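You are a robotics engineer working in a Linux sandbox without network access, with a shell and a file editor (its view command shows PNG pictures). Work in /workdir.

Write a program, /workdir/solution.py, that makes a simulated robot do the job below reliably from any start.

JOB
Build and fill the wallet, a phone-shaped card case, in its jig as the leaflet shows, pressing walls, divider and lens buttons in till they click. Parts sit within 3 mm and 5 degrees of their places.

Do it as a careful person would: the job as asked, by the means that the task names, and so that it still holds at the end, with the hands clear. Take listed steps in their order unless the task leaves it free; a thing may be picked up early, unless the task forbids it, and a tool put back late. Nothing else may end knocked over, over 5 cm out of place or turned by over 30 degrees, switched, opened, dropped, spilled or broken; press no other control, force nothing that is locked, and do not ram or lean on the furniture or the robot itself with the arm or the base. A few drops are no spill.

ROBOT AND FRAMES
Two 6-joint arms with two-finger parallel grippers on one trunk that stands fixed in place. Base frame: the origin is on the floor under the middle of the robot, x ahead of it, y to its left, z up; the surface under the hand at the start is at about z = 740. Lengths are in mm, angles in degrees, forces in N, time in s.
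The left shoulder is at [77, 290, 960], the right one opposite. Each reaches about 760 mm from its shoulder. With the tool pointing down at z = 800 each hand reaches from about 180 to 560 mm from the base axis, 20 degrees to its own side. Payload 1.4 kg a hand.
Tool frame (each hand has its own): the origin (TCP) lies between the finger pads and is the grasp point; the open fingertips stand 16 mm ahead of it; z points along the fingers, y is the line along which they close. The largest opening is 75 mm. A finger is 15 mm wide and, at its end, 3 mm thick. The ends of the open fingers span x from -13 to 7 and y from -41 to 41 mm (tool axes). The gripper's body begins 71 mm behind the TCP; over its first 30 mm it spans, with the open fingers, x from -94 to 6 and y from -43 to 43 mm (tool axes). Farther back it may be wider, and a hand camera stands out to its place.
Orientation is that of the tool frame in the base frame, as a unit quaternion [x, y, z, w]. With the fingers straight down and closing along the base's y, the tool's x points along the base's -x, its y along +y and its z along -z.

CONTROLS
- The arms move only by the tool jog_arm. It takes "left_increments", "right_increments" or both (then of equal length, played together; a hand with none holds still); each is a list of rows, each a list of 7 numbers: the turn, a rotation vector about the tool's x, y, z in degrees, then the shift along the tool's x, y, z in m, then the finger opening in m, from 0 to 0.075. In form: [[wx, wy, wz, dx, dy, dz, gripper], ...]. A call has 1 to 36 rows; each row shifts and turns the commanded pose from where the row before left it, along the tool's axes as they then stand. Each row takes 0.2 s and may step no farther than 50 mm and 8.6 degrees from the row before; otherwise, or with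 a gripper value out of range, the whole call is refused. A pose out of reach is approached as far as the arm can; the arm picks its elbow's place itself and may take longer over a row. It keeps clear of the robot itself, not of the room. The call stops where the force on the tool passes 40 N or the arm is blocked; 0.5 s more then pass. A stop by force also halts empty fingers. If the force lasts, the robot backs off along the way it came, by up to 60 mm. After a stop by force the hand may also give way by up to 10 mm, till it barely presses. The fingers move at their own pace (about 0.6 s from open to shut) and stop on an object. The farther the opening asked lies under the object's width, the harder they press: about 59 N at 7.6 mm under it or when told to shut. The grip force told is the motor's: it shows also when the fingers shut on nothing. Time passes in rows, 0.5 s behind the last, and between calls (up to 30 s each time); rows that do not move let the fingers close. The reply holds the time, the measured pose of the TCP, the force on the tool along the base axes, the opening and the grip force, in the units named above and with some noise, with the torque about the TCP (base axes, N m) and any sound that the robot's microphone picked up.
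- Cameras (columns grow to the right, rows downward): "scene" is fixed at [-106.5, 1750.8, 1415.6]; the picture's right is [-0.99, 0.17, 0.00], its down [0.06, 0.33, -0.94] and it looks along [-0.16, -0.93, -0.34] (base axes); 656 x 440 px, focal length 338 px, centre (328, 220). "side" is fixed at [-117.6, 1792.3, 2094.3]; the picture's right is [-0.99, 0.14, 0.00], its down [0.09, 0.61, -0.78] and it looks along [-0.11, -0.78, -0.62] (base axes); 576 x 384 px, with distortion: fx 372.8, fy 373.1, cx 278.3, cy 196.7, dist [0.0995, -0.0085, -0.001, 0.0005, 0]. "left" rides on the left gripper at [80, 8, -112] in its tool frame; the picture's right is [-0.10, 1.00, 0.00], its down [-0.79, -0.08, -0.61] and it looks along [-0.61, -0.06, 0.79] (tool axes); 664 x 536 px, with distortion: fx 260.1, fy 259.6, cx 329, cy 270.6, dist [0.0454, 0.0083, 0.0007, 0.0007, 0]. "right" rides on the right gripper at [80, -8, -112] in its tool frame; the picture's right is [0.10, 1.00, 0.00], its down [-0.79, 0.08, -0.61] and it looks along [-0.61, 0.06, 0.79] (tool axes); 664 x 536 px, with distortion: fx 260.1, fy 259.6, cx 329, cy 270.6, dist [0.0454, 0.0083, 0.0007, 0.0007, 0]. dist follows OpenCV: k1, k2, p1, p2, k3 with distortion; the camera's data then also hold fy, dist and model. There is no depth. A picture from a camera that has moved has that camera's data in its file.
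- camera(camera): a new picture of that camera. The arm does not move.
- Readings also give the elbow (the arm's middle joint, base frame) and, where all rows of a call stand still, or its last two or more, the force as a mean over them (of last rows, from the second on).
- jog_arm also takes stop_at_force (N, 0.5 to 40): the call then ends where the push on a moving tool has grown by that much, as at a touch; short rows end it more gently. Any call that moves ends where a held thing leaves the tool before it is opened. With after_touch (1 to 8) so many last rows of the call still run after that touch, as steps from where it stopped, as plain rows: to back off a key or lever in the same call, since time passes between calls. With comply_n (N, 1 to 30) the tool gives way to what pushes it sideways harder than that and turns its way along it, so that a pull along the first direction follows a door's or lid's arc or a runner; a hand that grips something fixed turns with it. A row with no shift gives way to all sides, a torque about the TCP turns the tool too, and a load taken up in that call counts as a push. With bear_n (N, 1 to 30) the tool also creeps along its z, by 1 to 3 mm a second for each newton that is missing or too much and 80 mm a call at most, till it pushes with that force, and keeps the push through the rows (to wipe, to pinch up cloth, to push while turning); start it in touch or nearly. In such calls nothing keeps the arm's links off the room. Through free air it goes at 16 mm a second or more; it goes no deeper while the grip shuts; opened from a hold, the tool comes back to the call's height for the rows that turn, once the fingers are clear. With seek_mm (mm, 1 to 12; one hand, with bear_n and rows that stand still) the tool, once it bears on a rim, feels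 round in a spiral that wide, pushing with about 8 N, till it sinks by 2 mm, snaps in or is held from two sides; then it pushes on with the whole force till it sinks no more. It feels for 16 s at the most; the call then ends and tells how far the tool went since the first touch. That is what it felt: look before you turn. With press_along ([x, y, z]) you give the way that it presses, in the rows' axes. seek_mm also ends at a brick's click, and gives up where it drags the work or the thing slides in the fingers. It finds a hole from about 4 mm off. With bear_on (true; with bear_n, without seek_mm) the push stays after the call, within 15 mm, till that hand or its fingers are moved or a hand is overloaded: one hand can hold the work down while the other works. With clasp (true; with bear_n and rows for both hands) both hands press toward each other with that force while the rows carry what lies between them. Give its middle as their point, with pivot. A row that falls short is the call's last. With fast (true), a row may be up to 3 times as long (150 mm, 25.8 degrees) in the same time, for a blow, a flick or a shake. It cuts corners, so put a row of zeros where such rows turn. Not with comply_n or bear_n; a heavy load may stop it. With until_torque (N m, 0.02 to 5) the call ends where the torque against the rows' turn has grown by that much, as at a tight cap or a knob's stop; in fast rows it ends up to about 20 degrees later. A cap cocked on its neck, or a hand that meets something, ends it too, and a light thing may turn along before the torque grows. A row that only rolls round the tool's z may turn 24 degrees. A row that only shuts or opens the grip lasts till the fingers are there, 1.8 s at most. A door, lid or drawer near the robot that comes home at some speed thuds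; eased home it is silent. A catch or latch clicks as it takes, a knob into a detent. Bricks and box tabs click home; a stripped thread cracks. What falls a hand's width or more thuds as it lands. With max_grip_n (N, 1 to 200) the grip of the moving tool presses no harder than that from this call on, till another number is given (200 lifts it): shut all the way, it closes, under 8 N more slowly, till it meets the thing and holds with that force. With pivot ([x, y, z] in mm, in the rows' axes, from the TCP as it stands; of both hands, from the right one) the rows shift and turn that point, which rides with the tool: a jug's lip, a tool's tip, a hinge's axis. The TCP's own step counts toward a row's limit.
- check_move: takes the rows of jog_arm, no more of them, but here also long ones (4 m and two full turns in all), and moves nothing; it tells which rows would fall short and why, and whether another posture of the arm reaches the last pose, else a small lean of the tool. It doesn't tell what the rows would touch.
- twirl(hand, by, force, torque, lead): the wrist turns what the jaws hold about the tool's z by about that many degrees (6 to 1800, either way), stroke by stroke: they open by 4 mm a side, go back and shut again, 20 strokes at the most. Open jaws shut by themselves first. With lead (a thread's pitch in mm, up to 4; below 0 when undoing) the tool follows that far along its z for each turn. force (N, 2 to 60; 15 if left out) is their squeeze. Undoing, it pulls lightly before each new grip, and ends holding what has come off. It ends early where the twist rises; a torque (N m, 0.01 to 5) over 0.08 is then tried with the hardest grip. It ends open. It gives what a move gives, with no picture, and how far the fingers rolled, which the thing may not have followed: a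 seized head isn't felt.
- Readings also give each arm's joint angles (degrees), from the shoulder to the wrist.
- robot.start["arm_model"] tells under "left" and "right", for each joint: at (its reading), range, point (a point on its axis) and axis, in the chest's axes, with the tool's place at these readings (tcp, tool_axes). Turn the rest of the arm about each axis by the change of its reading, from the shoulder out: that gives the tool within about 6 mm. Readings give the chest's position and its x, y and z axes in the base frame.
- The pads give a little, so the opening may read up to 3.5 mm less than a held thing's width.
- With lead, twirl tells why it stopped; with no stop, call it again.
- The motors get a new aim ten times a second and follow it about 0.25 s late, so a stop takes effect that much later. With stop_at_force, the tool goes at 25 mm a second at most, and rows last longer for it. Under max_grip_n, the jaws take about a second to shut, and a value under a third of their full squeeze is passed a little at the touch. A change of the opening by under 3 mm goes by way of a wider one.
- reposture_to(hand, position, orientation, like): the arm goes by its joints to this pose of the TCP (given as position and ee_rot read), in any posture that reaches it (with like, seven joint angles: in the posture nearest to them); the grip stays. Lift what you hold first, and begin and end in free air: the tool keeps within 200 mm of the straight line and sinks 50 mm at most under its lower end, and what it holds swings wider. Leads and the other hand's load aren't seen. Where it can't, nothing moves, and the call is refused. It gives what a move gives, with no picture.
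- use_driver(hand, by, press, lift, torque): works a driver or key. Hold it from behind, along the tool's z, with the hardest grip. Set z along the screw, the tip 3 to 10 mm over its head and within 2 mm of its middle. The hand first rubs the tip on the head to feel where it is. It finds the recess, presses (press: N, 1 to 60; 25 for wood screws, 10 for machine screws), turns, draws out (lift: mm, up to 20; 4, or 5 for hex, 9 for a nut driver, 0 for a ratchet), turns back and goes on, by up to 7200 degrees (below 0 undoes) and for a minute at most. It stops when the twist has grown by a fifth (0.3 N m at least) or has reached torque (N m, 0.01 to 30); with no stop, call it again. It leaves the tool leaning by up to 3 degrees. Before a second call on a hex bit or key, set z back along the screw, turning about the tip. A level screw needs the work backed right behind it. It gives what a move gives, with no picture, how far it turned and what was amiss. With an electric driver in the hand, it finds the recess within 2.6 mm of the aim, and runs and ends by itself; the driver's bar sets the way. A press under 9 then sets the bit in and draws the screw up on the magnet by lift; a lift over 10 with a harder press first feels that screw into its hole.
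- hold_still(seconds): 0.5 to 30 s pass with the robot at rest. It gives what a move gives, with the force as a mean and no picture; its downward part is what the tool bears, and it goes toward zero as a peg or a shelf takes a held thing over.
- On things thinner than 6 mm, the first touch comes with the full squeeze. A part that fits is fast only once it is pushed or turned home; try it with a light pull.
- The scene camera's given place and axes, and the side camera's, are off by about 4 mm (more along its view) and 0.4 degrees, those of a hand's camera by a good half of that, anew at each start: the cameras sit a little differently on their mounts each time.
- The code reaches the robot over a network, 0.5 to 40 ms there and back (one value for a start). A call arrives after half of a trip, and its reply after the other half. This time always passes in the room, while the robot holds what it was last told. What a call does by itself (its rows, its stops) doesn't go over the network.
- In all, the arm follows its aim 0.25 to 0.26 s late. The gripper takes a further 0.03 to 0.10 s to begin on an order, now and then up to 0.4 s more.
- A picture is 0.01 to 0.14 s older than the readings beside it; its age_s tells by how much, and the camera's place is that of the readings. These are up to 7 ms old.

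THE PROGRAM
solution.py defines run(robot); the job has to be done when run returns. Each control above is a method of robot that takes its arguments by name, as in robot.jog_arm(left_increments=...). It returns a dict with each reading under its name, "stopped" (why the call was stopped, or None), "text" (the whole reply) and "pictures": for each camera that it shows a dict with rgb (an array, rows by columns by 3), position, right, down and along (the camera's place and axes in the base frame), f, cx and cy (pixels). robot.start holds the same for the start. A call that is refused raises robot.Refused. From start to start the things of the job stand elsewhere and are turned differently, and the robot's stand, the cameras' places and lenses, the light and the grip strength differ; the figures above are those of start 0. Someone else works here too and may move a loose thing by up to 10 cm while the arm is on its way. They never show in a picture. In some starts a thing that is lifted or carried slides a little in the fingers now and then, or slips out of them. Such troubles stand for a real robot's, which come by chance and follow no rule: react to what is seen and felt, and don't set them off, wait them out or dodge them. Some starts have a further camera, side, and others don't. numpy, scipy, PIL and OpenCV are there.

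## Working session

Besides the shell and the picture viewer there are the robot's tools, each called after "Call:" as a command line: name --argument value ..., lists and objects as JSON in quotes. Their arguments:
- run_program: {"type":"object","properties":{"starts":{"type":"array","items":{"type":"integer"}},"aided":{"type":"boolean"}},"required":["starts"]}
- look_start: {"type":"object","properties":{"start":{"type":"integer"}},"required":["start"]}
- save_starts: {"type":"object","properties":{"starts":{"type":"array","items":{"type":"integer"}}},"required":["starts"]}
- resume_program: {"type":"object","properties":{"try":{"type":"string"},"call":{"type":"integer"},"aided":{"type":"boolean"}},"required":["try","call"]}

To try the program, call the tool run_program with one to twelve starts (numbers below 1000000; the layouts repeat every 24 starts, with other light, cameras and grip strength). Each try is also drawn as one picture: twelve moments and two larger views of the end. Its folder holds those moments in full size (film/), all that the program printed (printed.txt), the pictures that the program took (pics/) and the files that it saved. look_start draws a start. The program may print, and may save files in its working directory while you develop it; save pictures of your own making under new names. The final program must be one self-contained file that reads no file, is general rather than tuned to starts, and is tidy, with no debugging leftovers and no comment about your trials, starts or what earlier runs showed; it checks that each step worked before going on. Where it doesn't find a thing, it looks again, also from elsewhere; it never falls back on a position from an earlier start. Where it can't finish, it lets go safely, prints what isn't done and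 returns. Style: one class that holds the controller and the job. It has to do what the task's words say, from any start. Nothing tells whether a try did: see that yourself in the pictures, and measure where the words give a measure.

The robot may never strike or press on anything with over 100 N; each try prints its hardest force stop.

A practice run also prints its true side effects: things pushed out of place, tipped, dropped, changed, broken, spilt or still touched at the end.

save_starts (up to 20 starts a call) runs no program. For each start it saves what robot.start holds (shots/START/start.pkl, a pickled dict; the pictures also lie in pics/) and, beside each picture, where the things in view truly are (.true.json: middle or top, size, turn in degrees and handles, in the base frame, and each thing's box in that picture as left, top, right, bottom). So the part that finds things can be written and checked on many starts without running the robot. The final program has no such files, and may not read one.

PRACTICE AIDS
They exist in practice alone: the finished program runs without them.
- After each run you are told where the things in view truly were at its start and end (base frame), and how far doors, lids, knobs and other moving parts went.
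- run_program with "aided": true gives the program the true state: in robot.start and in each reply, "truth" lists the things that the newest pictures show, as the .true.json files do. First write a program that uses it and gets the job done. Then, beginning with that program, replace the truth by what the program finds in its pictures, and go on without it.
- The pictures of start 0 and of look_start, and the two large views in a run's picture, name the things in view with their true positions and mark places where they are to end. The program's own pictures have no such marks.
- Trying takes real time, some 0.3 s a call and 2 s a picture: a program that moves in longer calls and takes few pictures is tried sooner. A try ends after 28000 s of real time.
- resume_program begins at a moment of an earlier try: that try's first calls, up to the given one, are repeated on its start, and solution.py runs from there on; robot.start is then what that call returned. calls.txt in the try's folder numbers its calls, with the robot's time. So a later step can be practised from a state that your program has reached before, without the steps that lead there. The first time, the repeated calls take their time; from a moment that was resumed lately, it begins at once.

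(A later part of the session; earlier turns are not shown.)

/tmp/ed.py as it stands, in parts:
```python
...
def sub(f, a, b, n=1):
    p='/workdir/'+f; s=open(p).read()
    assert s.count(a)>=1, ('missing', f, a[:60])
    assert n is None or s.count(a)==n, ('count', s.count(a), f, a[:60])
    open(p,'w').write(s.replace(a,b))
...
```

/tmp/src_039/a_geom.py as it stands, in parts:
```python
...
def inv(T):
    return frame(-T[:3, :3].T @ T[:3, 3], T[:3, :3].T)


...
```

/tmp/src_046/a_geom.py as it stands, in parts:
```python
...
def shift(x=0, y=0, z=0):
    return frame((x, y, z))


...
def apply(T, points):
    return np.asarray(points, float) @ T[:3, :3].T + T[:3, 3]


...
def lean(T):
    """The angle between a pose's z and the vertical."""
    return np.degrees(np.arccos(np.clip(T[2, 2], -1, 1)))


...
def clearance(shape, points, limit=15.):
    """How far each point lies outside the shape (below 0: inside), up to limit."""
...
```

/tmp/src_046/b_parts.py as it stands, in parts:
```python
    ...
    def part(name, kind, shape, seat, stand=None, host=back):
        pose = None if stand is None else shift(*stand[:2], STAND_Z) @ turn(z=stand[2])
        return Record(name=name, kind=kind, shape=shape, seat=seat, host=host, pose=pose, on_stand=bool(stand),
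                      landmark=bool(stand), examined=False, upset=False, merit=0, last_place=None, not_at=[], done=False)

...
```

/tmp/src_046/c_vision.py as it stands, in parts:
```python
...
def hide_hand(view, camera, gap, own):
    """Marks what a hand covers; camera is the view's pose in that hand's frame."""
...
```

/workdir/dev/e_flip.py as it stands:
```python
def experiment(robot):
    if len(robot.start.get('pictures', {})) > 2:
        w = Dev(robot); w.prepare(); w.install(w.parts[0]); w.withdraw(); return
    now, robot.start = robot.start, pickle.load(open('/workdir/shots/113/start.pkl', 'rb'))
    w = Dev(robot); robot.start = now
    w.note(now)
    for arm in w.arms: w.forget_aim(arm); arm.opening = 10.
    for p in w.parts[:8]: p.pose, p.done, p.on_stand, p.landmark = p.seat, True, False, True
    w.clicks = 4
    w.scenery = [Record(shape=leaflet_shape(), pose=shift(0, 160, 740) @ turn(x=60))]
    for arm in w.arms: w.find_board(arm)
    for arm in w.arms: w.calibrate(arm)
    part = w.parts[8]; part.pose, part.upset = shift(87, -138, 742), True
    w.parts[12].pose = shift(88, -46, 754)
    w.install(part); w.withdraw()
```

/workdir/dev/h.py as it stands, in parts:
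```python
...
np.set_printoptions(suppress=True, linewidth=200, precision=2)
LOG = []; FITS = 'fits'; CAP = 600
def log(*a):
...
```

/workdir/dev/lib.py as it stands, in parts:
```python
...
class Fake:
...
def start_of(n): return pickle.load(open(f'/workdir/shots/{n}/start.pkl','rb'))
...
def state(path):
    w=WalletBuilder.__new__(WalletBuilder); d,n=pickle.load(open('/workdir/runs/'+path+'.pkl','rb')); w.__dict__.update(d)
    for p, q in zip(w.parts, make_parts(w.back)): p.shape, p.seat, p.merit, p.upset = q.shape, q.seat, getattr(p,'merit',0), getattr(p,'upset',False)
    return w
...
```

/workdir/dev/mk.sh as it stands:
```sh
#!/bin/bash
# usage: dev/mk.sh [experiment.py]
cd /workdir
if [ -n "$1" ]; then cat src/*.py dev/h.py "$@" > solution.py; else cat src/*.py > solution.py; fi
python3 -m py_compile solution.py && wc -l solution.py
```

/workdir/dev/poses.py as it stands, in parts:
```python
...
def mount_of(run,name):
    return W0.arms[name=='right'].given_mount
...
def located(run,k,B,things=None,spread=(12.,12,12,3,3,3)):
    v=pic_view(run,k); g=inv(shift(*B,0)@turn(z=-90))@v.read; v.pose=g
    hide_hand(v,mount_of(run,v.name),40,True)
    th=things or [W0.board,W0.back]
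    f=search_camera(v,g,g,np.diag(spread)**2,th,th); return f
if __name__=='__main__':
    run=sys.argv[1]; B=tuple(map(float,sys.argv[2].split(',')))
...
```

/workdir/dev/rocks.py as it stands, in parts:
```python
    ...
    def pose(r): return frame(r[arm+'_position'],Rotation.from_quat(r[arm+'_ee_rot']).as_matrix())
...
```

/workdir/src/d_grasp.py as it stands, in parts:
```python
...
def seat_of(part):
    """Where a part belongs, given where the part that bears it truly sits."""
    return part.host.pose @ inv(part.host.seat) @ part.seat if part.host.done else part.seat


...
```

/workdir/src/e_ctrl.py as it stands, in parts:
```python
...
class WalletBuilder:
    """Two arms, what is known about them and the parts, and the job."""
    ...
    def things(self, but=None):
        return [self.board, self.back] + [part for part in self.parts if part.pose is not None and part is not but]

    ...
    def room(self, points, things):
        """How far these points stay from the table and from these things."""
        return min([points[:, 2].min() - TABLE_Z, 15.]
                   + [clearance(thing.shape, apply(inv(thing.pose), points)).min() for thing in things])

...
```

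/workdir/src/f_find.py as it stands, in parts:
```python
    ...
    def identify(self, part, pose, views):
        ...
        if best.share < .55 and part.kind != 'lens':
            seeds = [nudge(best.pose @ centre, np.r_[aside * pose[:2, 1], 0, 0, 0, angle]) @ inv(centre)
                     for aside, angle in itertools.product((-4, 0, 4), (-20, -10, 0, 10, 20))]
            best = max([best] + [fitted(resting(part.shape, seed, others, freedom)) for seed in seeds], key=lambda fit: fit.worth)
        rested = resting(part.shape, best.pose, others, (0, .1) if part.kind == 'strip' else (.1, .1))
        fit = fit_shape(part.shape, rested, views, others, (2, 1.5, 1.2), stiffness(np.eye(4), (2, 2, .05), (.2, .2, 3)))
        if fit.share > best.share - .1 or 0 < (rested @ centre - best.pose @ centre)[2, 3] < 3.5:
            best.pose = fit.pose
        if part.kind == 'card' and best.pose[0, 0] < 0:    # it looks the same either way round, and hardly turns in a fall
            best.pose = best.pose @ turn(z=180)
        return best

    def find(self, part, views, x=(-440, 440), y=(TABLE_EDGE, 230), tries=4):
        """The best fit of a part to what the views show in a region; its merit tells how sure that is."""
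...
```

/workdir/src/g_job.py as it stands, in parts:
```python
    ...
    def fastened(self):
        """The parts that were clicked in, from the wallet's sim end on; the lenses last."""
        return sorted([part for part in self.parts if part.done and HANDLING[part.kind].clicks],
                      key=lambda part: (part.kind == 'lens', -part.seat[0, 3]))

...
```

```bash
cd /workdir; sed -n 1,300p src/g_job.py
```

```text
    # ------------------------------------------------------------ touching down

    def height(self, arm, hold, goal):
        return (self.tool(arm) @ hold)[2, 3] - goal[2, 3]

    def land(self, arm, hold, goal, within, newtons, passing=None):
        """Lines a frame on the tool up over a goal, lowers it there and presses. With the shoulder doing that alone,
        the other joints stay stuck and the tool keeps its course. Something that stands beside the goal is passed
        farther out; a wrist joint then steers in. Gives the aim that lifts the tool again."""
        within, point = np.r_[within[:2], 1, 1.5, 1.5, within[2]], hold[:3, 3]
        J, (outward, clear) = self.jacobian(arm, point), passing or (np.zeros(2), 0)
        lift = np.eye(6)[1] / J[2, 1]
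        effect = outward @ (J - np.outer(J @ lift, J[2]))[:2]
        joint = 4 if abs(effect[4]) > abs(effect[3]) / 2.2 else 3
        steer = np.eye(6)[joint] / effect[joint] if passing else np.zeros(6)
        swerve = steer * min(0, clear * outward @ (J @ lift)[:2] - 2)

        def landing(move):
            return nudge(self.tool(arm) @ hold, J @ (move - (self.height(arm, hold, goal) + J[2] @ move) * lift))

        def miss():
            low_or_high = not clear + 2 < self.height(arm, hold, goal) < clear + 13
            return np.abs(offset(inv(goal) @ landing(swerve), np.eye(4)) / within).max() + 9 * low_or_high

        def lined_up():
            q = self.joints(arm, goal @ inv(hold)) - swerve
            over = (arm.q[1] - q[1]) / lift[1]
            return q + lift * (over if clear + 3.5 < over < clear + 11 else clear + 8)

        self.converge(arm, miss, lined_up, point, 20)
        start, raised = arm.aim - np.sign(lift) * FRICTION, arm.aim + np.sign(lift) * (FRICTION + .5)
        if passing:
            low = start - (self.height(arm, hold, goal) - clear + 2) * lift
            self.jog(arm, [start, (start + low) / 2, low, low])
            self.look(arm)
            if not self.sink(arm, hold, shift(z=clear - 1) @ goal, lift):
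                return raised
            start, drawn = arm.aim, 0
            for _ in range(4):
                astray = outward @ (landing(np.zeros(6)) - goal)[:2, 3]
                if abs(astray) > .35:
                    way = np.sign(-astray * steer)
                    start, drawn = start - .8 * astray * steer + (way - drawn) * FRICTION, way
                    self.jog(arm, [start, start])
        low, press = start - self.height(arm, hold, goal) * lift, self.push(arm, newtons, point)
        self.jog(arm, [start, (start + low) / 2, low, low + press / 2, low + press])
        self.sink(arm, hold, shift(z=.6) @ goal, lift)
        return raised

    def sink(self, arm, hold, goal, lift):
        """Lowers the aim step by step till a frame on the tool is down at a goal. False where it stops short of that."""
        heights = [np.inf, np.inf, self.height(arm, hold, goal)]
        while 0 < heights[-1] < heights[-3] - .4 and arm.aim_known:
            self.jog(arm, [arm.aim - 1.4 * lift] * 2)
            heights.append(self.height(arm, hold, goal))
        return heights[-1] < .5

    def press(self, arm, point, clicks):
        """Pushes harder with a point of the tool, by up to 6 N, till more than so many clicks have been heard."""
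        for _ in range(3):
            if self.clicks == clicks:
                self.jog(arm, [arm.aim + self.push(arm, 2, point)] * 2)

    def unload(self, arm):
        self.jog(arm, [arm.q + arm.lag] * 2)

    def rise(self, arm, mm=25):
        self.glide(arm, shift(z=mm) @ self.tool(arm), 5)

    # ------------------------------------------------------------ taking and putting

    def holding(self, arm, width):
        return width - 4 < arm.gap < width + 4 and arm.gap > 1.2

    def ease_shut(self, arm, opening, enough):
        for _ in range(4):
            if arm.gap > enough:
                self.set_opening(arm, opening, max_grip_n=6)

    def close_on(self, arm, part, grasp):
        """Shuts the fingers on a part, slowly. They centre and square it; the rest of its pose stays as it was."""
        part.landmark = part.on_stand = part.examined = False
        self.overview = []
        self.ease_shut(arm, grasp.width - 3, grasp.width + .5)
        if arm.gap < grasp.width - 2:
            return False
        d = offset(inv(self.tool(arm)) @ part.pose @ grasp.grip, grasp.hold @ grasp.grip)
        self.set_opening(arm, 0, max_grip_n=HANDLING[part.kind].grip)
        if not self.holding(arm, grasp.width):
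            return False
        arm.held, arm.grasp = part, grasp
        arm.hold = nudge(grasp.hold @ grasp.grip, d * (1, 0, 1, 0, 1, 0)) @ inv(grasp.grip)
        return True

    def respin(self, part, grasp, pose):
        """Of a part's equal poses, takes the one that this grasp at this tool pose means."""
        part.pose = min((part.pose @ spin for spin in spins(part)), key=lambda T: norm(offset(T, pose @ grasp.hold)[3:]))

    def take(self, part, way):
        """Picks a part up. False where it isn't where it was seen or the fingers miss it. A flat part is gripped from
        below its rim if it lies high enough for that; else the fingertips are set down beside it."""
        arm, grasp, flat = way.arm, way.grasp, HANDLING[part.kind].flat
        self.respin(part, grasp, way.take.pose)
        relative, arm.opening = inv(part.pose) @ way.take.pose, way.take.opening
        self.rest(self.other(arm))
        if not self.travel(arm, shift(z=18) @ way.take.pose):
            return False
        part.landmark = False
        if not self.confirm(part, self.look(arm)):
            self.rise(arm, 35)
            return False
        part.landmark, pose = True, part.pose @ relative
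        along, across, hand = min(3, 1 + part.shape.hi[0] / 15), way.take.spare / 5, apply(pose, hand_points(arm.opening))
        self.glide(arm, shift(z=4) @ pose, 5)
        self.look(arm)
        if not flat:
            self.settle(arm, pose, (along, across, 1, 2.5, 2.5, 2.5))
        elif (hand[:, 2] - heights(hand, self.things(part))).min() > 3:
            pose = shift(z=-1.3 if part.kind == 'pin' else -2) @ pose
            self.settle(arm, pose, (along, across, .6, 60 / arm.opening, 2.5, 2.5))
        else:
            tips = grasp.hold @ grasp.grip
            self.land(arm, tips, shift(z=-.3) @ pose @ tips, (along, across, 2), 2)
        miss = offset(self.tool(arm) @ TIP, pose @ TIP)
        placed = norm(miss[:3]) < 5.5 and abs(miss[:3] @ pose[:3, 1]) < 3.5 and miss[2] < 1.5 - .4 * flat and norm(miss[3:]) < 6
        if placed and self.close_on(arm, part, grasp):
            self.rise(arm, 22)
            return self.measure(arm)
        part.landmark, part.examined, part.upset = False, False, True
        if flat and arm.gap < grasp.width - 2:
            self.rise(arm)
        else:
            self.let_go(arm, way.take.opening)
        return False

    def let_go(self, arm, opening):
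        """Opens the fingers, a little at least, and rises. They may overshoot, and catch something on their way back."""
        arm.held = None
        self.set_opening(arm, max(opening, arm.gap + 5))
        if arm.squeeze > 4:
            self.set_opening(arm, arm.gap + 10)
        self.rise(arm)

    def still_held(self, arm):
        if not self.holding(arm, arm.grasp.width):
            part, arm.held = arm.held, None
            self.lose(part)
            self.set_opening(arm, 20)
        return arm.held is not None

    def measure(self, arm, watched=False, doubtful=False):
        """Finds how the part lies in the fingers; False if it is gone. If watched, the other hand's camera helps."""
        if not self.still_held(arm):
            return False
        views, sights = [], [unit(self.tool(arm)[:3, 1] * side + (0, 0, .9)) for side in (-1, 1)]
        for distance in (190, 250) if watched else ():
            views = views or trusted([self.inspect(middle(arm.held), distance, [self.other(arm)], sights)])
        self.fit_hold(arm, views + [self.look(arm)], doubtful)
        self.rest(self.other(arm))
        return self.still_held(arm)

    def fit_hold(self, arm, views, doubtful):
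        """Fits the held part to the views, of which the last is the hand's own. That one can't tell a slide along its
        line of sight. A second one can; but a small slide counts only where the hold is doubtful."""
        part, axes = arm.held, frame(R=self.tool(arm)[:3, :3])
        fit = self.refit(part, views[-1:], stiffness(axes, (1.5, .4, .15), (.7, .4, .7)), (4, 3, 2, 1.5, 1.2, 1.2))
        if len(views) > 1:
            free = self.refit(part, views, stiffness(axes, (1.8, .5, 1.8), (.8, 3, .8)))
            if free.share < .5:
                bias = 1.2 if doubtful else 2
                free = max([free] + self.slipped(arm, views), key=lambda f: f.share * f.count * (bias if f is free else 1))
            if doubtful or free.share > .4 and not near(free.pose @ arm.grasp.grip, fit.pose @ arm.grasp.grip, 2.8, 2.5):
                fit = free
        if fit.share > .4:
            part.pose, arm.hold = fit.pose, inv(self.tool(arm)) @ fit.pose
        return fit.share > .4

    def slipped(self, arm, views):
        """Good fits of the held part in poses to which it may have slid, swung or been cocked, and still be between the pads."""
        part, tool = arm.held, self.tool(arm)
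        belief = stiffness(frame(R=tool[:3, :3]), (4, .6, 3), (3, 6, 1.5))
        moves = [shift(x, 0, z) @ turn(y=swing) for x, z, swing in itertools.product((-6, 0, 6), (0, 4), (-20, -8, 0, 8, 20))]
        seeds = [tool @ TIP @ move @ inv(TIP) @ arm.hold for move in moves + [turn(x=-10), turn(x=10)]]
        fits = [fit_shape(part.shape, seed, views, self.things(part), (6, 4, 3, 2, 1.5, 1.2, 1.2), belief) for seed in seeds]
        pads = apply(tool, list(itertools.product((-6, 0, 6), [0], np.arange(6, FINGER_END, .5))))
        return [fit for fit in fits if fit.share > .5 and fit.count > 12
                and clearance(part.shape, apply(inv(fit.pose), pads)).min() < 0]

    def hand_over(self, way):
        """Passes the held part to the other hand. Gives the arm that holds it in the end, if any."""
        giver, taker, grasp = way.arm, self.other(way.arm), way.second
        part, taker.opening = giver.held, grasp.width + 14
        self.travel(giver, way.meeting @ inv(giver.hold))
        if not self.measure(giver):
            return None
        self.travel(taker, part.pose @ inv(grasp.hold) @ shift(z=-70))
        for back in (30, 0):
            if not (self.fit_hold(giver, [self.look(taker), self.look(giver)], True) and self.still_held(giver)):
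                self.glide(taker, self.tool(taker) @ shift(z=-40))
                self.rest(taker)
                return giver if giver.held else None
            self.glide(taker, part.pose @ inv(grasp.hold) @ shift(z=-back), 6)
        self.look(taker)
        self.settle(taker, part.pose @ inv(grasp.hold), np.array((1.2, 1.2, 1.2, 2, 2, 2)))
        giver.held = None
        if not self.close_on(taker, part, grasp):
            giver.held, taker.opening = part, grasp.width + 14
            giver, taker = taker, giver
        self.set_opening(giver, giver.gap + 14)
        self.glide(giver, self.tool(giver) @ shift(z=-60))
        self.rest(giver)
        return taker

    def lower_in(self, arm, goal):
        """Lowers the held part into its seat at this goal, and clicks it in if it is made for that. False where it
        meets the rim, None where it meets something far higher; it is then lifted again."""
        part, handling, clicks = arm.held, HANDLING[arm.held.kind], self.clicks
        above = self.land(arm, arm.hold, goal @ shift(z=handling.lead), handling.aim, handling.push, squeeze_past(part))
        if self.clicks == clicks:
            self.follow(part.host, [self.look(arm)])
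        miss = misplaced(part, seat_of(part))
        aside, sunk = np.abs(miss[:2]).max(), handling.lead - miss[2]
        if handling.clicks:
            if aside < min(.8 + sunk, 2.5):
                self.press(arm, arm.hold[:3, 3], clicks)
            good = self.clicks > clicks and sunk > -1.5
        else:
            good = aside < 2 and sunk > 1.2 if part.kind == 'insert' else aside < 1 and abs(miss[5]) < .7
        self.jog(arm, [arm.q + arm.lag if good else above] * 2)
        return good if sunk > (-8 if 'wall' in part.name else -4) else None

    def hover_over(self, arm, goal):
        """Holds a thin part just over its seat at this goal, with the fingers clear of everything."""
        handling, fingers = HANDLING[arm.held.kind], apply(inv(arm.hold), hand_points(arm.gap))
        pose = shift(z=handling.lead - min(0, fingers[:, 2].min())) @ goal @ inv(arm.hold)
        return self.settle(arm, pose, np.r_[handling.aim[:2], 1.5, 2.5, 2.5, handling.aim[2]], arm.hold, 40, arm.held.host)

    def put(self, arm, put):
        """Puts the held part in its seat. False where it doesn't go in; it is then still held, unless it was lost."""
        part, handling = arm.held, HANDLING[arm.held.kind]
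        spin = inv(seat_of(part)) @ put.goal
        self.travel(arm, shift(z=handling.lead + 14) @ put.goal @ inv(arm.hold))
        for attempt, aside in enumerate(SEARCH):
            if not (self.measure(arm, True, attempt > 0 or part is self.cover) if attempt % 4 == 0 else self.still_held(arm)):
                return False
            if attempt == 0:
                self.follow(part.host, [self.look(arm)])
            goal = seat_of(part) @ spin
            if handling.flat:
                good = self.hover_over(arm, goal)
            else:
                good = self.lower_in(arm, goal @ shift(*np.multiply(aside, {'cover': 0, 'insert': .4}.get(part.kind, 1))))
            if good and self.still_held(arm):
                self.let_go(arm, put.opening)
                part.pose = seat_of(part) @ spin
                return True
            if good is None:
                break
        self.rise(arm, 15)
        return False

    def set_down(self, arm, put):
        """Sets the held part down on a free spot."""
        part = arm.held
        self.travel(arm, shift(z=14) @ put.goal @ inv(arm.hold))
        if self.measure(arm):
            self.land(arm, arm.hold, put.goal, (3, 3, 5), 1)
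            self.unload(arm)
            self.let_go(arm, put.opening)
            part.pose = put.goal

    def lay_aside(self, arm):
        """Sets the held part down wherever that is easiest; if it can't be laid level, as it hangs from a level hand."""
        part, grasp = arm.held, Record(hold=arm.hold, grip=arm.grasp.grip, width=arm.grasp.width)
        level = [turn(z=angle) @ DOWN @ arm.hold for angle in range(0, 360, 30)]
        for attitudes in (lying(part), level):
            put = self.best_putting(part, grasp, self.puttings(part, arm, grasp, self.spots(part, attitudes)))
            if put.cost < np.inf:
                return self.set_down(arm, put)
        self.let_go(arm, arm.gap + 10)

    def shed(self, arm):
        """Lays down what the fingers have caught by chance."""
        for spot in self.spots(self.parts[0], [np.eye(4)])[:1]:
            self.travel(arm, shift(z=4) @ spot @ turn(z=90) @ leaning(0))
        self.let_go(arm, arm.gap + 10)

    def touch(self, part, grips, opening, within, newtons):
        """Sets the fingertips down in the handiest of these grips. Gives the arm, and the grip in its tool's frame."""
        options = []
        for arm, grip, tilt in itertools.product(self.arms, grips, (0, -7.5, 7.5, 15, 22.5, 30, 42, 55, -25, -40)):
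            pose = grip @ leaning(tilt)
            cramped = self.room(apply(shift(z=1) @ pose, hand_points(opening)), self.things(part)) < 0
            cost = awkward(pose) + self.strain(arm, pose) + (tilt / 15) ** 2 + 20 * cramped
            options.append((cost, arm, grip, pose))
        cost, arm, grip, pose = min(options, key=lambda option: option[0])
        if cost == np.inf:
            return None, None
        arm.opening, tips = opening, inv(pose) @ grip
```

```bash
cd /workdir; sed -n 300,526p src/g_job.py; grep -n "def things" -A14 src/*.py; grep -n "def fastened" -A6 src/*.py; grep -n "def room" -A8 src/*.py; grep -n "^def clearance" -A14 src/*.py
```

```text
        arm.opening, tips = opening, inv(pose) @ grip
        self.rest(self.other(arm))
        self.travel(arm, shift(z=12) @ pose)
        self.look(arm)
        self.land(arm, tips, grip, within, newtons)
        return arm, tips

    def rub(self, part, stroke):
        """Presses lightly on a part with shut fingertips and draws it by a stroke (x, y)."""
        place = apply(part.pose, (0, 0, part.shape.hi[2] / 2))
        top = shift(*place[:2], heights(place[None], [part])[0])
        grips = [top @ turn(z=angle) @ turn(x=roll) for angle in range(0, 360, 30) for roll in (0, -25, 25)]
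        arm, tips = self.touch(part, grips, 0., (2, 2, 5), 1.5)
        if arm:
            move = self.joints(arm, shift(*stroke) @ self.tool(arm)) - self.joints(arm, self.tool(arm))
            pull = np.degrees(unit(stroke) @ self.jacobian(arm, tips[:3, 3])[:2]) * 1.2 / 1000 / SPRING
            move += pull + np.tanh(move / .05) * FRICTION / 2
            self.jog(arm, [arm.aim + share * move for share in (.4, .6, .8, 1, 1)])
            self.unload(arm)
            self.rise(arm)

    def tuck(self, part, miss, axis):
        """Closes the fingers across a pocket along one of its axes, so that one of them pushes a sim or the pin off
        the rim, and the other stays clear. False where the walls leave no room for that."""
        width, centre = (part.shape.hi - part.shape.lo)[axis], np.r_[miss[:2] / 2, POCKET]
        stroke = np.clip(miss[axis], -1.4, 1.4)
        for slack in (3, .5):
            centre[axis] = (part.shape.hi + part.shape.lo)[axis] / 2 + miss[axis] - stroke - slack / 2 * np.sign(stroke)
            grips = [seat_of(part) @ shift(*centre) @ turn(z=90 * (axis - 1) + flip) for flip in (0, 180)]
            opening = width + 2 * abs(stroke) + 2.5 + slack
            if self.room(apply(grips[0] @ shift(z=.5) @ leaning(0), hand_points(opening)), self.fastened()) > 0:
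                break
        else:
            return False
        arm, _ = self.touch(part, grips, opening, (1.5, .45, 1.5), 1)
        if arm:
            self.ease_shut(arm, width + slack - 1, width + slack - .6)
            if arm.squeeze > 3:
                self.unload(arm)
                self.let_go(arm, 0)
            else:
                self.rise(arm)
        return arm is not None

    def covered(self):
        return self.cover.pose is not None and near(self.cover.pose, seat_of(self.cover), 9, 9)

    def press_home(self, part, firmly):
        """Presses on a part that should be clicked in; on the cover, where that lies over it."""
        covered, clicks = self.covered() and part.kind != 'lens', self.clicks
        top = np.r_[part.pose[:2, 3], self.cover.pose[2, 3] + 4 if covered else part.pose[2, 3] + part.shape.hi[2]]
        turns = range(0, 360, 45 if covered or part.kind == 'lens' else 180)
        arm, tips = self.touch(part, [shift(*top) @ turn(z=heading(part.pose) + angle) for angle in turns], 0., (2, 1, 5), 2)
        if arm:
            if firmly:
                self.press(arm, tips[:3, 3], clicks)
            self.unload(arm)
            self.rise(arm)

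    # ------------------------------------------------------------ the job

    def sight(self, part):
        """How far a part that was let go is off its seat; None where it isn't near. A small part's tilt shows only
        from low down."""
        part.landmark, place = False, middle(part)
        if part.kind in ('sim', 'pin'):
            views = [self.inspect(place, 160, sights=[unit(side * np.array(way) + (0, 0, .55)) for side in (-1, 1)])
                     for way in ((0, 0, 0), (1, 0, 0), (0, 1, 0))]
            views, free = trusted(views), ((2, 2, .6), (6, 6, 3))
        else:
            views, free = self.close_ups(place, 220 if part is self.cover else 160), ((2, 2, 1), 3)
        self.follow(part.host, views)
        seeds = [seat_of(part) @ shift(x, y) for x, y in ((0, 0), (3, 3), (-3, 3), (3, -3), (-3, -3))]
        fit = max((fit_shape(part.shape, seed, views, self.things(part), REACHES, stiffness(seed, *free)) for seed in seeds),
                  key=lambda f: f.share * f.count ** .25)
        if fit.share < .45:
            self.lose(part)
            return None
        part.pose = fit.pose
        return misplaced(part, seat_of(part))

    def seated(self, part, patience):
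        """Checks by sight that a part sits in its seat. A flat one that is close is moved there; any other gets a
        second look."""
        handling, small, tucked = HANDLING[part.kind], part.kind in ('sim', 'pin'), np.zeros(2)
        (mm, degrees), looks = handling.fit, 8 if handling.flat else 2
        for attempt in range(looks):
            if part is self.cover:
                self.secure()
            miss = self.sight(part)
            if miss is None or norm(miss[:3]) > (6 if small else 9):
                return False
            signs = on_rim(part, miss) - min(.3 * tucked.sum() + .15 * patience, 1)
            if norm(miss[:3]) < mm + .05 * patience and norm(miss[3:]) < degrees and not (small and signs.max() > -.5):
                part.pose = seat_of(part) @ shift(*miss[:2]) @ turn(z=miss[5])
                return True
            if small and attempt < looks - 1:
                axis = (signs - tucked / 2).argmax()
                tucked[axis] += 1
                if not self.tuck(part, miss, axis):
                    return False
            elif handling.flat and attempt < looks - 1:
                self.rub(part, -seat_of(part)[:2, :2] @ miss[:2])
        return False

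    def fastened(self):
        """The parts that were clicked in, from the wallet's sim end on; the lenses last."""
        return sorted([part for part in self.parts if part.done and HANDLING[part.kind].clicks],
                      key=lambda part: (part.kind == 'lens', -part.seat[0, 3]))

    def loosened(self):
        """How many of those have popped loose and not clicked again. A click too many answers a pop that wasn't heard."""
        self.clicks = min(self.clicks, self.pops + len(self.fastened()))
        return self.pops + len(self.fastened()) - self.clicks

    def secure(self):
        """A clicked part pops loose at a light knock from the side. For each pop, the parts are pressed till one clicks
        again; where none does, they are looked at, and one that is out of its seat is to be put in anew."""
        for attempt, part in itertools.product(range(5), self.fastened()):
            if not self.loosened():
                return
            if attempt == 2 and (part.kind == 'lens' or not self.covered()):
                part.done = part.landmark = self.seated(part, 0)
            elif part.done:
                self.press_home(part, attempt % 2)

    def park(self, part):
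        """Sets a part down where it is out of the way and easy to take. One that can't be taken is drawn toward
        its seat, or toppled if it stands on its head."""
        if self.examine(part):
            way = self.plan_parking(part)
            if way.cost == np.inf:
                stroke = (seat_of(part) - part.pose)[:2, 3]
                stroke *= 35 / max(35, norm(stroke))
                if lean(part.pose) > 135:
                    stroke = 12 * part.pose[:2, 1] * np.sign(stroke @ part.pose[:2, 1])
                self.rub(part, stroke)
                part.pose, part.examined, part.on_stand, self.overview = shift(*stroke / 2) @ part.pose, False, False, []
            elif self.take(part, way):
                self.set_down(way.arm, way.put)

    def bring(self, part):
        """Takes a part one stage toward its seat. True once it has been let go there."""
        way = self.plan_to_seat(part)
        if way.cost == np.inf:
            self.park(part)
        elif way.take.blockers + way.put.blockers:
            self.park((way.take.blockers + way.put.blockers)[0])
        elif self.take(part, way):
            arm = self.hand_over(way) if way.second else way.arm
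            if arm and (arm is not way.arm) == bool(way.second) and self.put(arm, way.put):
                return True
            if arm and arm.held:
                self.lay_aside(arm)
                for other in self.loose(part):
                    other.pose, other.examined = None, False
                part.upset, self.overview = True, []
                self.take_stock()
        return False

    def install(self, part):
        """Brings a part to its seat, unless it has just fallen there, till it is heard or seen to sit."""
        clicks, there = HANDLING[part.kind].clicks, False
        for attempt in range(10):
            if not self.examine(part):
                return False
            there = not (there or clicks) and near(part.pose, seat_of(part), 6, 12) or self.bring(part)
            part.done = there and (clicks or self.seated(part, attempt))
            if part.done:
                part.landmark = True
                return True
            part.examined = part.examined and not there
        return False

    def prepare(self):
        if not all(self.find_board(arm) for arm in self.arms):
            return False
        for arm in self.arms:
            self.calibrate(arm)
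        self.take_stock()
        return True

    def review(self):
        """Before the cover goes on and at the end: makes sure of all that is in so far and can still be seen. Two pops
        may be heard as one, so after any pop all clicked parts are pressed once more."""
        if self.pops > self.reviewed_pops:
            for part in self.fastened()[::-1]:
                self.press_home(part, False)
                self.secure()
            self.reviewed_pops = self.pops
        for part in self.parts:
            if part.done and (part.kind == 'cover' or part.kind in ('sim', 'pin') and not self.cover.done):
                part.done = part.landmark = self.seated(part, 4)
        self.secure()

    def build(self):
        """Puts the parts in, in the leaflet's order."""
        for _ in range(2 * len(self.parts)):
            if all(part.done for part in self.parts) or next(p for p in self.parts if not p.done) is self.cover:
                self.review()
            waiting = [part for part in self.parts if not part.done]
            if not waiting or not self.install(waiting[0]):
                return
            self.secure()

    def withdraw(self):
        for arm in sorted(self.arms, key=lambda arm: arm.held is None):
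            if arm.held:
                self.lay_aside(arm)
            self.rest(arm)

    def work(self):
        """Does the job, and tells what is left of it."""
        try:
            if self.prepare():
                self.build()
        except self.robot.Refused as refusal:
            print('A move was refused:', refusal)
            for arm in self.arms:
                self.forget_aim(arm)
        self.withdraw()
        missing = [part.name for part in self.parts if not part.done] + ['a part that popped loose'] * self.loosened()
        print('Not done: ' + ', '.join(missing) if missing else 'The wallet is built and filled.')


def run(robot):
    WalletBuilder(robot).work()
src/e_ctrl.py:82:    def things(self, but=None):
src/e_ctrl.py-83-        return [self.board, self.back] + [part for part in self.parts if part.pose is not None and part is not but]
src/e_ctrl.py-84-
src/e_ctrl.py-85-    def picture(self, arm):
src/e_ctrl.py-86-        view = make_view(self.listen(self.robot.camera(camera=arm.name))['pictures'][arm.name])
src/e_ctrl.py-87-        view.pose = self.tool(arm) @ arm.mount
src/e_ctrl.py-88-        for hand in self.arms:
src/e_ctrl.py-89-            hide_hand(view, inv(self.tool(hand)) @ view.pose, hand.gap, hand is arm)
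src/e_ctrl.py-90-        return view
src/e_ctrl.py-91-
src/e_ctrl.py-92-    def look(self, arm):
src/e_ctrl.py-93-        """A located picture. One that is far from what the joints say is taken again after a pause."""
src/e_ctrl.py-94-        errors, doubt, tip = self.errors, self.doubt, self.tool(arm) @ TIP
src/e_ctrl.py-95-        view = self.picture(arm)
src/e_ctrl.py-96-        self.locate(arm, view)
src/g_job.py:405:    def fastened(self):
src/g_job.py-406-        """The parts that were clicked in, from the wallet's sim end on; the lenses last."""
src/g_job.py-407-        return sorted([part for part in self.parts if part.done and HANDLING[part.kind].clicks],
src/g_job.py-408-                      key=lambda part: (part.kind == 'lens', -part.seat[0, 3]))
src/g_job.py-409-
src/g_job.py-410-    def loosened(self):
src/g_job.py-411-        """How many of those have popped loose and not clicked again. A click too many answers a pop that wasn't heard."""
src/e_ctrl.py:366:    def room(self, points, things):
src/e_ctrl.py-367-        """How far these points stay from the table and from these things."""
src/e_ctrl.py-368-        return min([points[:, 2].min() - TABLE_Z, 15.]
src/e_ctrl.py-369-                   + [clearance(thing.shape, apply(inv(thing.pose), points)).min() for thing in things])
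src/e_ctrl.py-370-
src/e_ctrl.py-371-    def arms_apart(self, arm, q):
src/e_ctrl.py-372-        """How far an arm at the joint readings q stays from the other one."""
src/e_ctrl.py-373-        other, to_board = self.other(arm), inv(self.board_pose())
src/e_ctrl.py-374-        hands = apply(self.tool(arm, q), hand_points(10)), apply(self.tool(other), self.body(other))
src/a_geom.py:166:def clearance(shape, points, limit=15.):
src/a_geom.py-167-    """How far each point lies outside the shape (below 0: inside), up to limit."""
src/a_geom.py-168-    out = np.full(len(points), limit)
src/a_geom.py-169-    some = np.flatnonzero(((points > shape.lo - limit) & (points < shape.hi + limit)).all(1))
src/a_geom.py-170-    for layer in shape.layers if len(some) else ():
src/a_geom.py-171-        k = some[((points[some] > layer.lo - limit) & (points[some] < layer.hi + limit)).all(1)]
src/a_geom.py-172-        if not len(k):
src/a_geom.py-173-            continue
src/a_geom.py-174-        w, e = points[k, None, :2] - layer.start, layer.run
src/a_geom.py-175-        share = np.clip((w * e).sum(2) / (e * e).sum(1), 0, 1)
src/a_geom.py-176-        flat = norm(w - share[..., None] * e).min(1)
src/a_geom.py-177-        spans = (w[..., 1] < 0) != (w[..., 1] < e[:, 1])
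src/a_geom.py-178-        left = (e[:, 0] * w[..., 1] > e[:, 1] * w[..., 0]) == (e[:, 1] > 0)
src/a_geom.py-179-        flat[(spans & left).sum(1) % 2 == 1] *= -1
src/a_geom.py-180-        high = np.maximum(layer.lo[2] - points[k, 2], points[k, 2] - layer.hi[2])
```

```bash
cd /workdir; cat > /tmp/t2.py <<'E'
import sys
exec(open('/workdir/dev/poses.py').read().split("if __name__")[0])
W0=WalletBuilder(Fake(start_of(113)))
w=state('045_start97/k8'); part=w.parts[8]; part.upset=True
w.errors[:2]=425,-95
for p in w.parts[12:]: p.pose=None
print([p.name for p in w.fastened()])
def over(pose):
    pts=apply(pose,part.shape.points)
    c=np.min([clearance(t.shape,apply(inv(t.pose),pts)) for t in w.fastened()+[w.back,w.board]],0)
    c2=np.min([clearance(t.shape,apply(inv(t.pose),pts)) for t in w.fastened()],0)
    return len(pts),[(round((c<k).mean(),2),round((c2<k).mean(),2)) for k in (-.5,0,.5,1)]
run='048_start113'
for ks,c in (((564,566),(70,-82)),((573,576),(-4,-19)),):
    views=[located(run,k,(425,-95),w.things(part)) for k in ks]
    for v in views: v.hidden[:]=0; hide_hand(v,mount_of(run,v.name),10,True)
    part.pose=None; f=w.find(part,views,c[0]+np.array((-70,70)),c[1]+np.array((-70,70)))
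    print(ks,'merit %.2f share %.2f lean %.0f'%(f.merit,f.share,lean(f.pose)),f.pose[:3,3],over(f.pose))
print('seat',over(seat_of(part)), over(shift(2,0,1)@seat_of(part)), over(shift(-2,1,0)@seat_of(part)))
E
time python3 /tmp/t2.py
```

```text
['divider', 'far long wall', 'near long wall', 'grey end wall']
(564, 566) merit 0.95 share 0.81 lean 90 [  85.65 -115.39  751.19] (296, [(np.float64(0.0), np.float64(0.0)), (np.float64(0.11), np.float64(0.0)), (np.float64(0.13), np.float64(0.0)), (np.float64(0.19), np.float64(0.0))])
(573, 576) merit 0.53 share 0.84 lean 63 [-19.19  32.53 752.47] (296, [(np.float64(0.12), np.float64(0.0)), (np.float64(0.3), np.float64(0.02)), (np.float64(0.38), np.float64(0.12)), (np.float64(0.46), np.float64(0.24))])
seat (296, [(np.float64(0.0), np.float64(0.0)), (np.float64(0.33), np.float64(0.0)), (np.float64(0.58), np.float64(0.0)), (np.float64(0.65), np.float64(0.08))]) (296, [(np.float64(0.04), np.float64(0.0)), (np.float64(0.07), np.float64(0.0)), (np.float64(0.08), np.float64(0.0)), (np.float64(0.12), np.float64(0.0))]) (296, [(np.float64(0.05), np.float64(0.03)), (np.float64(0.5), np.float64(0.05)), (np.float64(0.55), np.float64(0.07)), (np.float64(0.61), np.float64(0.09))])
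real	0m6.296s
user	0m7.199s
sys	0m0.140s
```

```bash
cd /workdir; cat > /tmp/ed1.py <<'E'
exec(open('dev/ed.py').read())
sub('src/f_find.py',"""        if part.kind == 'card' and best.pose[0, 0] < 0:""","""        if 40 < lean(best.pose) < 135 and self.room(apply(best.pose, part.shape.points), others) < -.8:
            best.likely *= .3                              # what runs through other things is only their edges
        if part.kind == 'card' and best.pose[0, 0] < 0:""")
E
python3 /tmp/ed1.py; dev/mk.sh; python3 /tmp/t2.py | cut -c1-70; sed -i 's/CAP = 600/CAP = 150/' dev/h.py; sed -n 1,30p dev/h.py
```

```text
2158 solution.py
['divider', 'far long wall', 'near long wall', 'grey end wall']
(564, 566) merit 0.95 share 0.81 lean 90 [  85.65 -115.39  751.19] (29
(573, 576) merit 0.21 share 0.52 lean 97 [-28.38 -37.26 757.41] (296, 
seat (296, [(np.float64(0.0), np.float64(0.0)), (np.float64(0.33), np.


# ================================================================ dev harness
import pickle, time, os, sys, traceback
np.set_printoptions(suppress=True, linewidth=200, precision=2)
LOG = []; FITS = 'fits'; CAP = 150
def log(*a):
    LOG.append(' '.join(str(x) for x in a))
    with open('live.txt', 'a') as f: f.write(LOG[-1] + '\n')
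class Proxy:
    def __init__(s, robot):
        s.r = robot; s.start = robot.start; s.Refused = robot.Refused; s.calls = []; s.limit = 9999; s.truth = robot.start.get('truth')
    def __getattr__(s, name):
        def call(**kw):
            if len(s.calls) > s.limit: raise RuntimeError('CAP')
            t = time.time(); r = getattr(s.r, name)(**kw)
            if r.get('truth'): s.truth = r['truth']
            s.calls.append((name, kw, {k: ({c: {a: b for a, b in p.items() if a != 'rgb'} for c, p in v.items()} if k == 'pictures' else v) for k, v in r.items()}, time.time() - t))
            return r
        return call
def odd(text):
    return [l for l in text.split('\n') if l and not l.startswith(('left_', 'right_', 'clock', 'chest', 'right joints', 'left joints', 'truth'))]
class Dev(WalletBuilder):
    def n(s): return len(s.robot.calls) + getattr(s, 'before', 0)
    def jog(s, arm, aims, **o):
        ok = super().jog(arm, aims, **o)
        log(s.n(), 'jog', arm.name[0], len(aims), o or '', 'tip', (s.tool(arm) @ TIP)[:3, 3], 'F', np.array(s.reply[arm.name + '_force']), 'gap', arm.gap, s.reply[arm.name + '_finger_force'], s.reply['stopped'] or '', *odd(s.reply['text']))
        return ok
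    def locate(s, arm, view, *a):
        g = s.tool(arm); super().locate(arm, view, *a)
```

```bash
cd /workdir; cp solution.py /tmp/sol_049.py; dev/mk.sh dev/e_flip.py
```

```text
2300 solution.py
```

Call:
resume_program --try "046_start113" --call 441

```text
start 113: the program ran to its end; ended at 1093 s after 141 calls; force stops 0; side effects: none; picture: runs/049_start113/film.png
truly, at the start (base frame, mm): sim pocket insert middle [509.0, -95.0, 759.0], turned 0.0 degrees; red sim card middle [337.0, -40.0, 756.0], turned -90.0 degrees; green sim card middle [337.0, -95.0, 756.0], turned -90.0 degrees; orange eject pin middle [337.0, -153.0, 757.0], turned -90.0 degrees; yellow travel card middle [333.0, -345.0, 756.0], turned -90.0 degrees; purple travel card middle [413.0, -345.0, 756.0], turned -90.0 degrees; blue wallet cover middle [505.0, -298.0, 761.0], turned -90.0 degrees; long wall strip middle [282.0, 133.0, 745.0], turned 101.0 degrees; long wall strip middle [433.0, -145.0, 759.0], turned -109.0 degrees; white end wall middle [290.0, -183.0, 749.0], turned 180.0 degrees; grey end wall middle [337.0, 102.0, 758.0], turned -8.0 degrees; divider strip middle [388.0, 4.0, 753.0], turned -93.0 degrees; black lens button middle [257.0, -393.0, 745.0], turned -158.0 degrees; black lens button middle [379.0, -183.0, 758.0], turned 36.0 degrees; slotted wallet back middle [425.0, -95.0, 751.0], turned -90.0 degrees; wallet parts board middle [425.0, -95.0, 748.0], turned -90.0 degrees
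truly, at the end (base frame, mm): sim pocket insert middle [425.0, -149.0, 754.0], turned -90.0 degrees; red sim card middle [441.0, -148.0, 756.0], turned -90.0 degrees; green sim card middle [422.0, -148.0, 756.0], turned -89.0 degrees; orange eject pin middle [405.0, -148.0, 757.0], turned -90.0 degrees; yellow travel card middle [333.0, -346.0, 756.0], turned -90.0 degrees; purple travel card middle [413.0, -346.0, 756.0], turned -90.0 degrees; blue wallet cover middle [505.0, -299.0, 761.0], turned -90.0 degrees; long wall strip middle [459.0, -95.0, 756.0], turned 90.0 degrees; long wall strip middle [391.0, -95.0, 756.0], turned -90.0 degrees; white end wall middle [288.0, -187.0, 745.0], turned 0.0 degrees; grey end wall middle [425.0, -28.0, 756.0], turned -90.0 degrees; divider strip middle [425.0, -126.0, 755.0], turned -90.0 degrees; black lens button middle [257.0, -393.0, 745.0], turned -158.0 degrees; black lens button middle [379.0, -183.0, 758.0], turned 36.0 degrees; wallet parts board middle [425.0, -96.0, 748.0], turned -90.0 degrees; slotted wallet back middle [425.0, -95.0, 751.0], turned -90.0 degrees
calls 141 real 224 s in calls 169 s
```

```bash
cd /workdir; dev/mk.sh; grep -n '^>> ' runs/049_start113/live.txt | cut -c1-220 | head -60; tail -5 runs/049_start113/live.txt | cut -c1-250; ls runs/049_start113/pics | head -80
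```

```text
2158 solution.py
12:>> calib 13 None [ 3.36 -0.33 -1.61  0.06 -0.05 -0.17]
18:>> calib 18 None [-1.75 -1.14  1.75  0.04 -0.11 -0.19]
24:>> find 23 white end wall 2 0.91/0.72 lean 180 [  88. -148.  745.] 
25:>> PARK 23 white end wall
26:>> RUB 23 white end wall [ 0.13 12.  ]
33:>> land 25 28 Fz 5.9 clicks 4 0 [ 0.56 -0.45  0.03]
41:>> find 35 white end wall 2 1.17/0.82 lean 180 [  89. -144.  745.] 
42:>> PARK 35 white end wall
43:>> RUB 35 white end wall [ 0.17 12.  ]
50:>> land 37 40 Fz 4.5 clicks 4 0 [-0.63  1.19 -0.08]
58:>> find 47 white end wall 2 1.15/0.81 lean 180 [  90. -141.  745.] 
59:>> PARK 47 white end wall
60:>> RUB 47 white end wall [ 0.14 12.  ]
67:>> land 49 52 Fz 3.9 clicks 4 0 [ 0.2   0.66 -0.29]
75:>> find 59 white end wall 2 1.01/0.77 lean 180 [  90. -140.  745.] 
76:>> PARK 59 white end wall
77:>> RUB 59 white end wall [ 0.12 12.  ]
84:>> land 61 64 Fz 2.9 clicks 4 0 [ 0.17  0.22 -0.27]
92:>> find 71 white end wall 2 1.20/0.83 lean 180 [  90. -140.  745.] 
93:>> PARK 71 white end wall
94:>> RUB 71 white end wall [ 0.13 12.  ]
101:>> land 74 77 Fz 3.4 clicks 4 0 [ 0.56  0.13 -0.24]
109:>> find 84 white end wall 2 1.13/0.81 lean 180 [  90. -140.  745.] 
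110:>> PARK 84 white end wall
111:>> RUB 84 white end wall [ 0.14 12.  ]
118:>> land 86 89 Fz 3.9 clicks 4 0 [-0.49  0.06 -0.54]
126:>> find 96 white end wall 2 1.15/0.83 lean 180 [  91. -139.  745.] 
127:>> PARK 96 white end wall
128:>> RUB 96 white end wall [ 0.13 12.  ]
135:>> land 98 101 Fz 4.0 clicks 4 0 [ 0.39  1.28 -0.5 ]
143:>> find 108 white end wall 2 1.19/0.83 lean 180 [  91. -137.  745.] 
144:>> PARK 108 white end wall
145:>> RUB 108 white end wall [ 0.01 12.  ]
152:>> land 110 113 Fz 3.8 clicks 4 0 [ 1.64 -0.48 -1.42]
160:>> find 120 white end wall 2 0.85/0.69 lean 180 [  91. -137.  745.] 
161:>> PARK 120 white end wall
162:>> RUB 120 white end wall [ 0.03 12.  ]
169:>> land 122 125 Fz 3.2 clicks 4 0 [ 0.63 -1.52 -1.49]
177:>> find 132 white end wall 2 0.87/0.71 lean 180 [  91. -138.  745.] 
178:>> PARK 132 white end wall
179:>> RUB 132 white end wall [ 0.1 12. ]
186:>> land 134 137 Fz 3.7 clicks 4 0 [ 0.38  0.87 -0.44]
190:>> FAILED 140 white end wall  clock 1088.9
138 jog r 5  tip [  94.69 -125.66  751.16] F [-4.8  0.6  5.2] gap 0.0 28.8 
139 jog r 2  tip [  94.25 -127.    751.39] F [0.7 0.8 0.9] gap 0.0 28.7 
140 jog r 7  tip [  93.99 -125.76  777.44] F [ 0.2  0.6 -1. ] gap 0.0 29.0 
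>> FAILED 140 white end wall  clock 1088.9
141 jog r 13  tip [ 247.81 -177.54  948.9 ] F [ 0.6 -0.1 -1.9] gap 0.0 28.6 
493_left.json
493_left.png
496_right.json
496_right.png
499_left.json
499_left.png
501_left.json
501_left.png
505_right.json
505_right.png
507_right.json
507_right.png
509_right.json
509_right.png
512_right.json
512_right.png
514_right.json
514_right.png
516_right.json
516_right.png
522_right.json
522_right.png
525_right.json
525_right.png
527_right.json
527_right.png
529_right.json
529_right.png
535_right.json
535_right.png
537_right.json
537_right.png
539_right.json
539_right.png
541_right.json
541_right.png
548_right.json
548_right.png
550_right.json
550_right.png
552_right.json
552_right.png
554_right.json
554_right.png
560_right.json
560_right.png
562_right.json
562_right.png
565_right.json
565_right.png
567_right.json
567_right.png
574_right.json
574_right.png
576_right.json
576_right.png
578_right.json
578_right.png
580_right.json
580_right.png
586_right.json
586_right.png
588_right.json
588_right.png
591_right.json
591_right.png
593_right.json
593_right.png
599_right.json
599_right.png
601_right.json
601_right.png
603_right.json
603_right.png
605_right.json
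605_right.png
611_right.json
611_right.png
613_right.json
613_right.png
```

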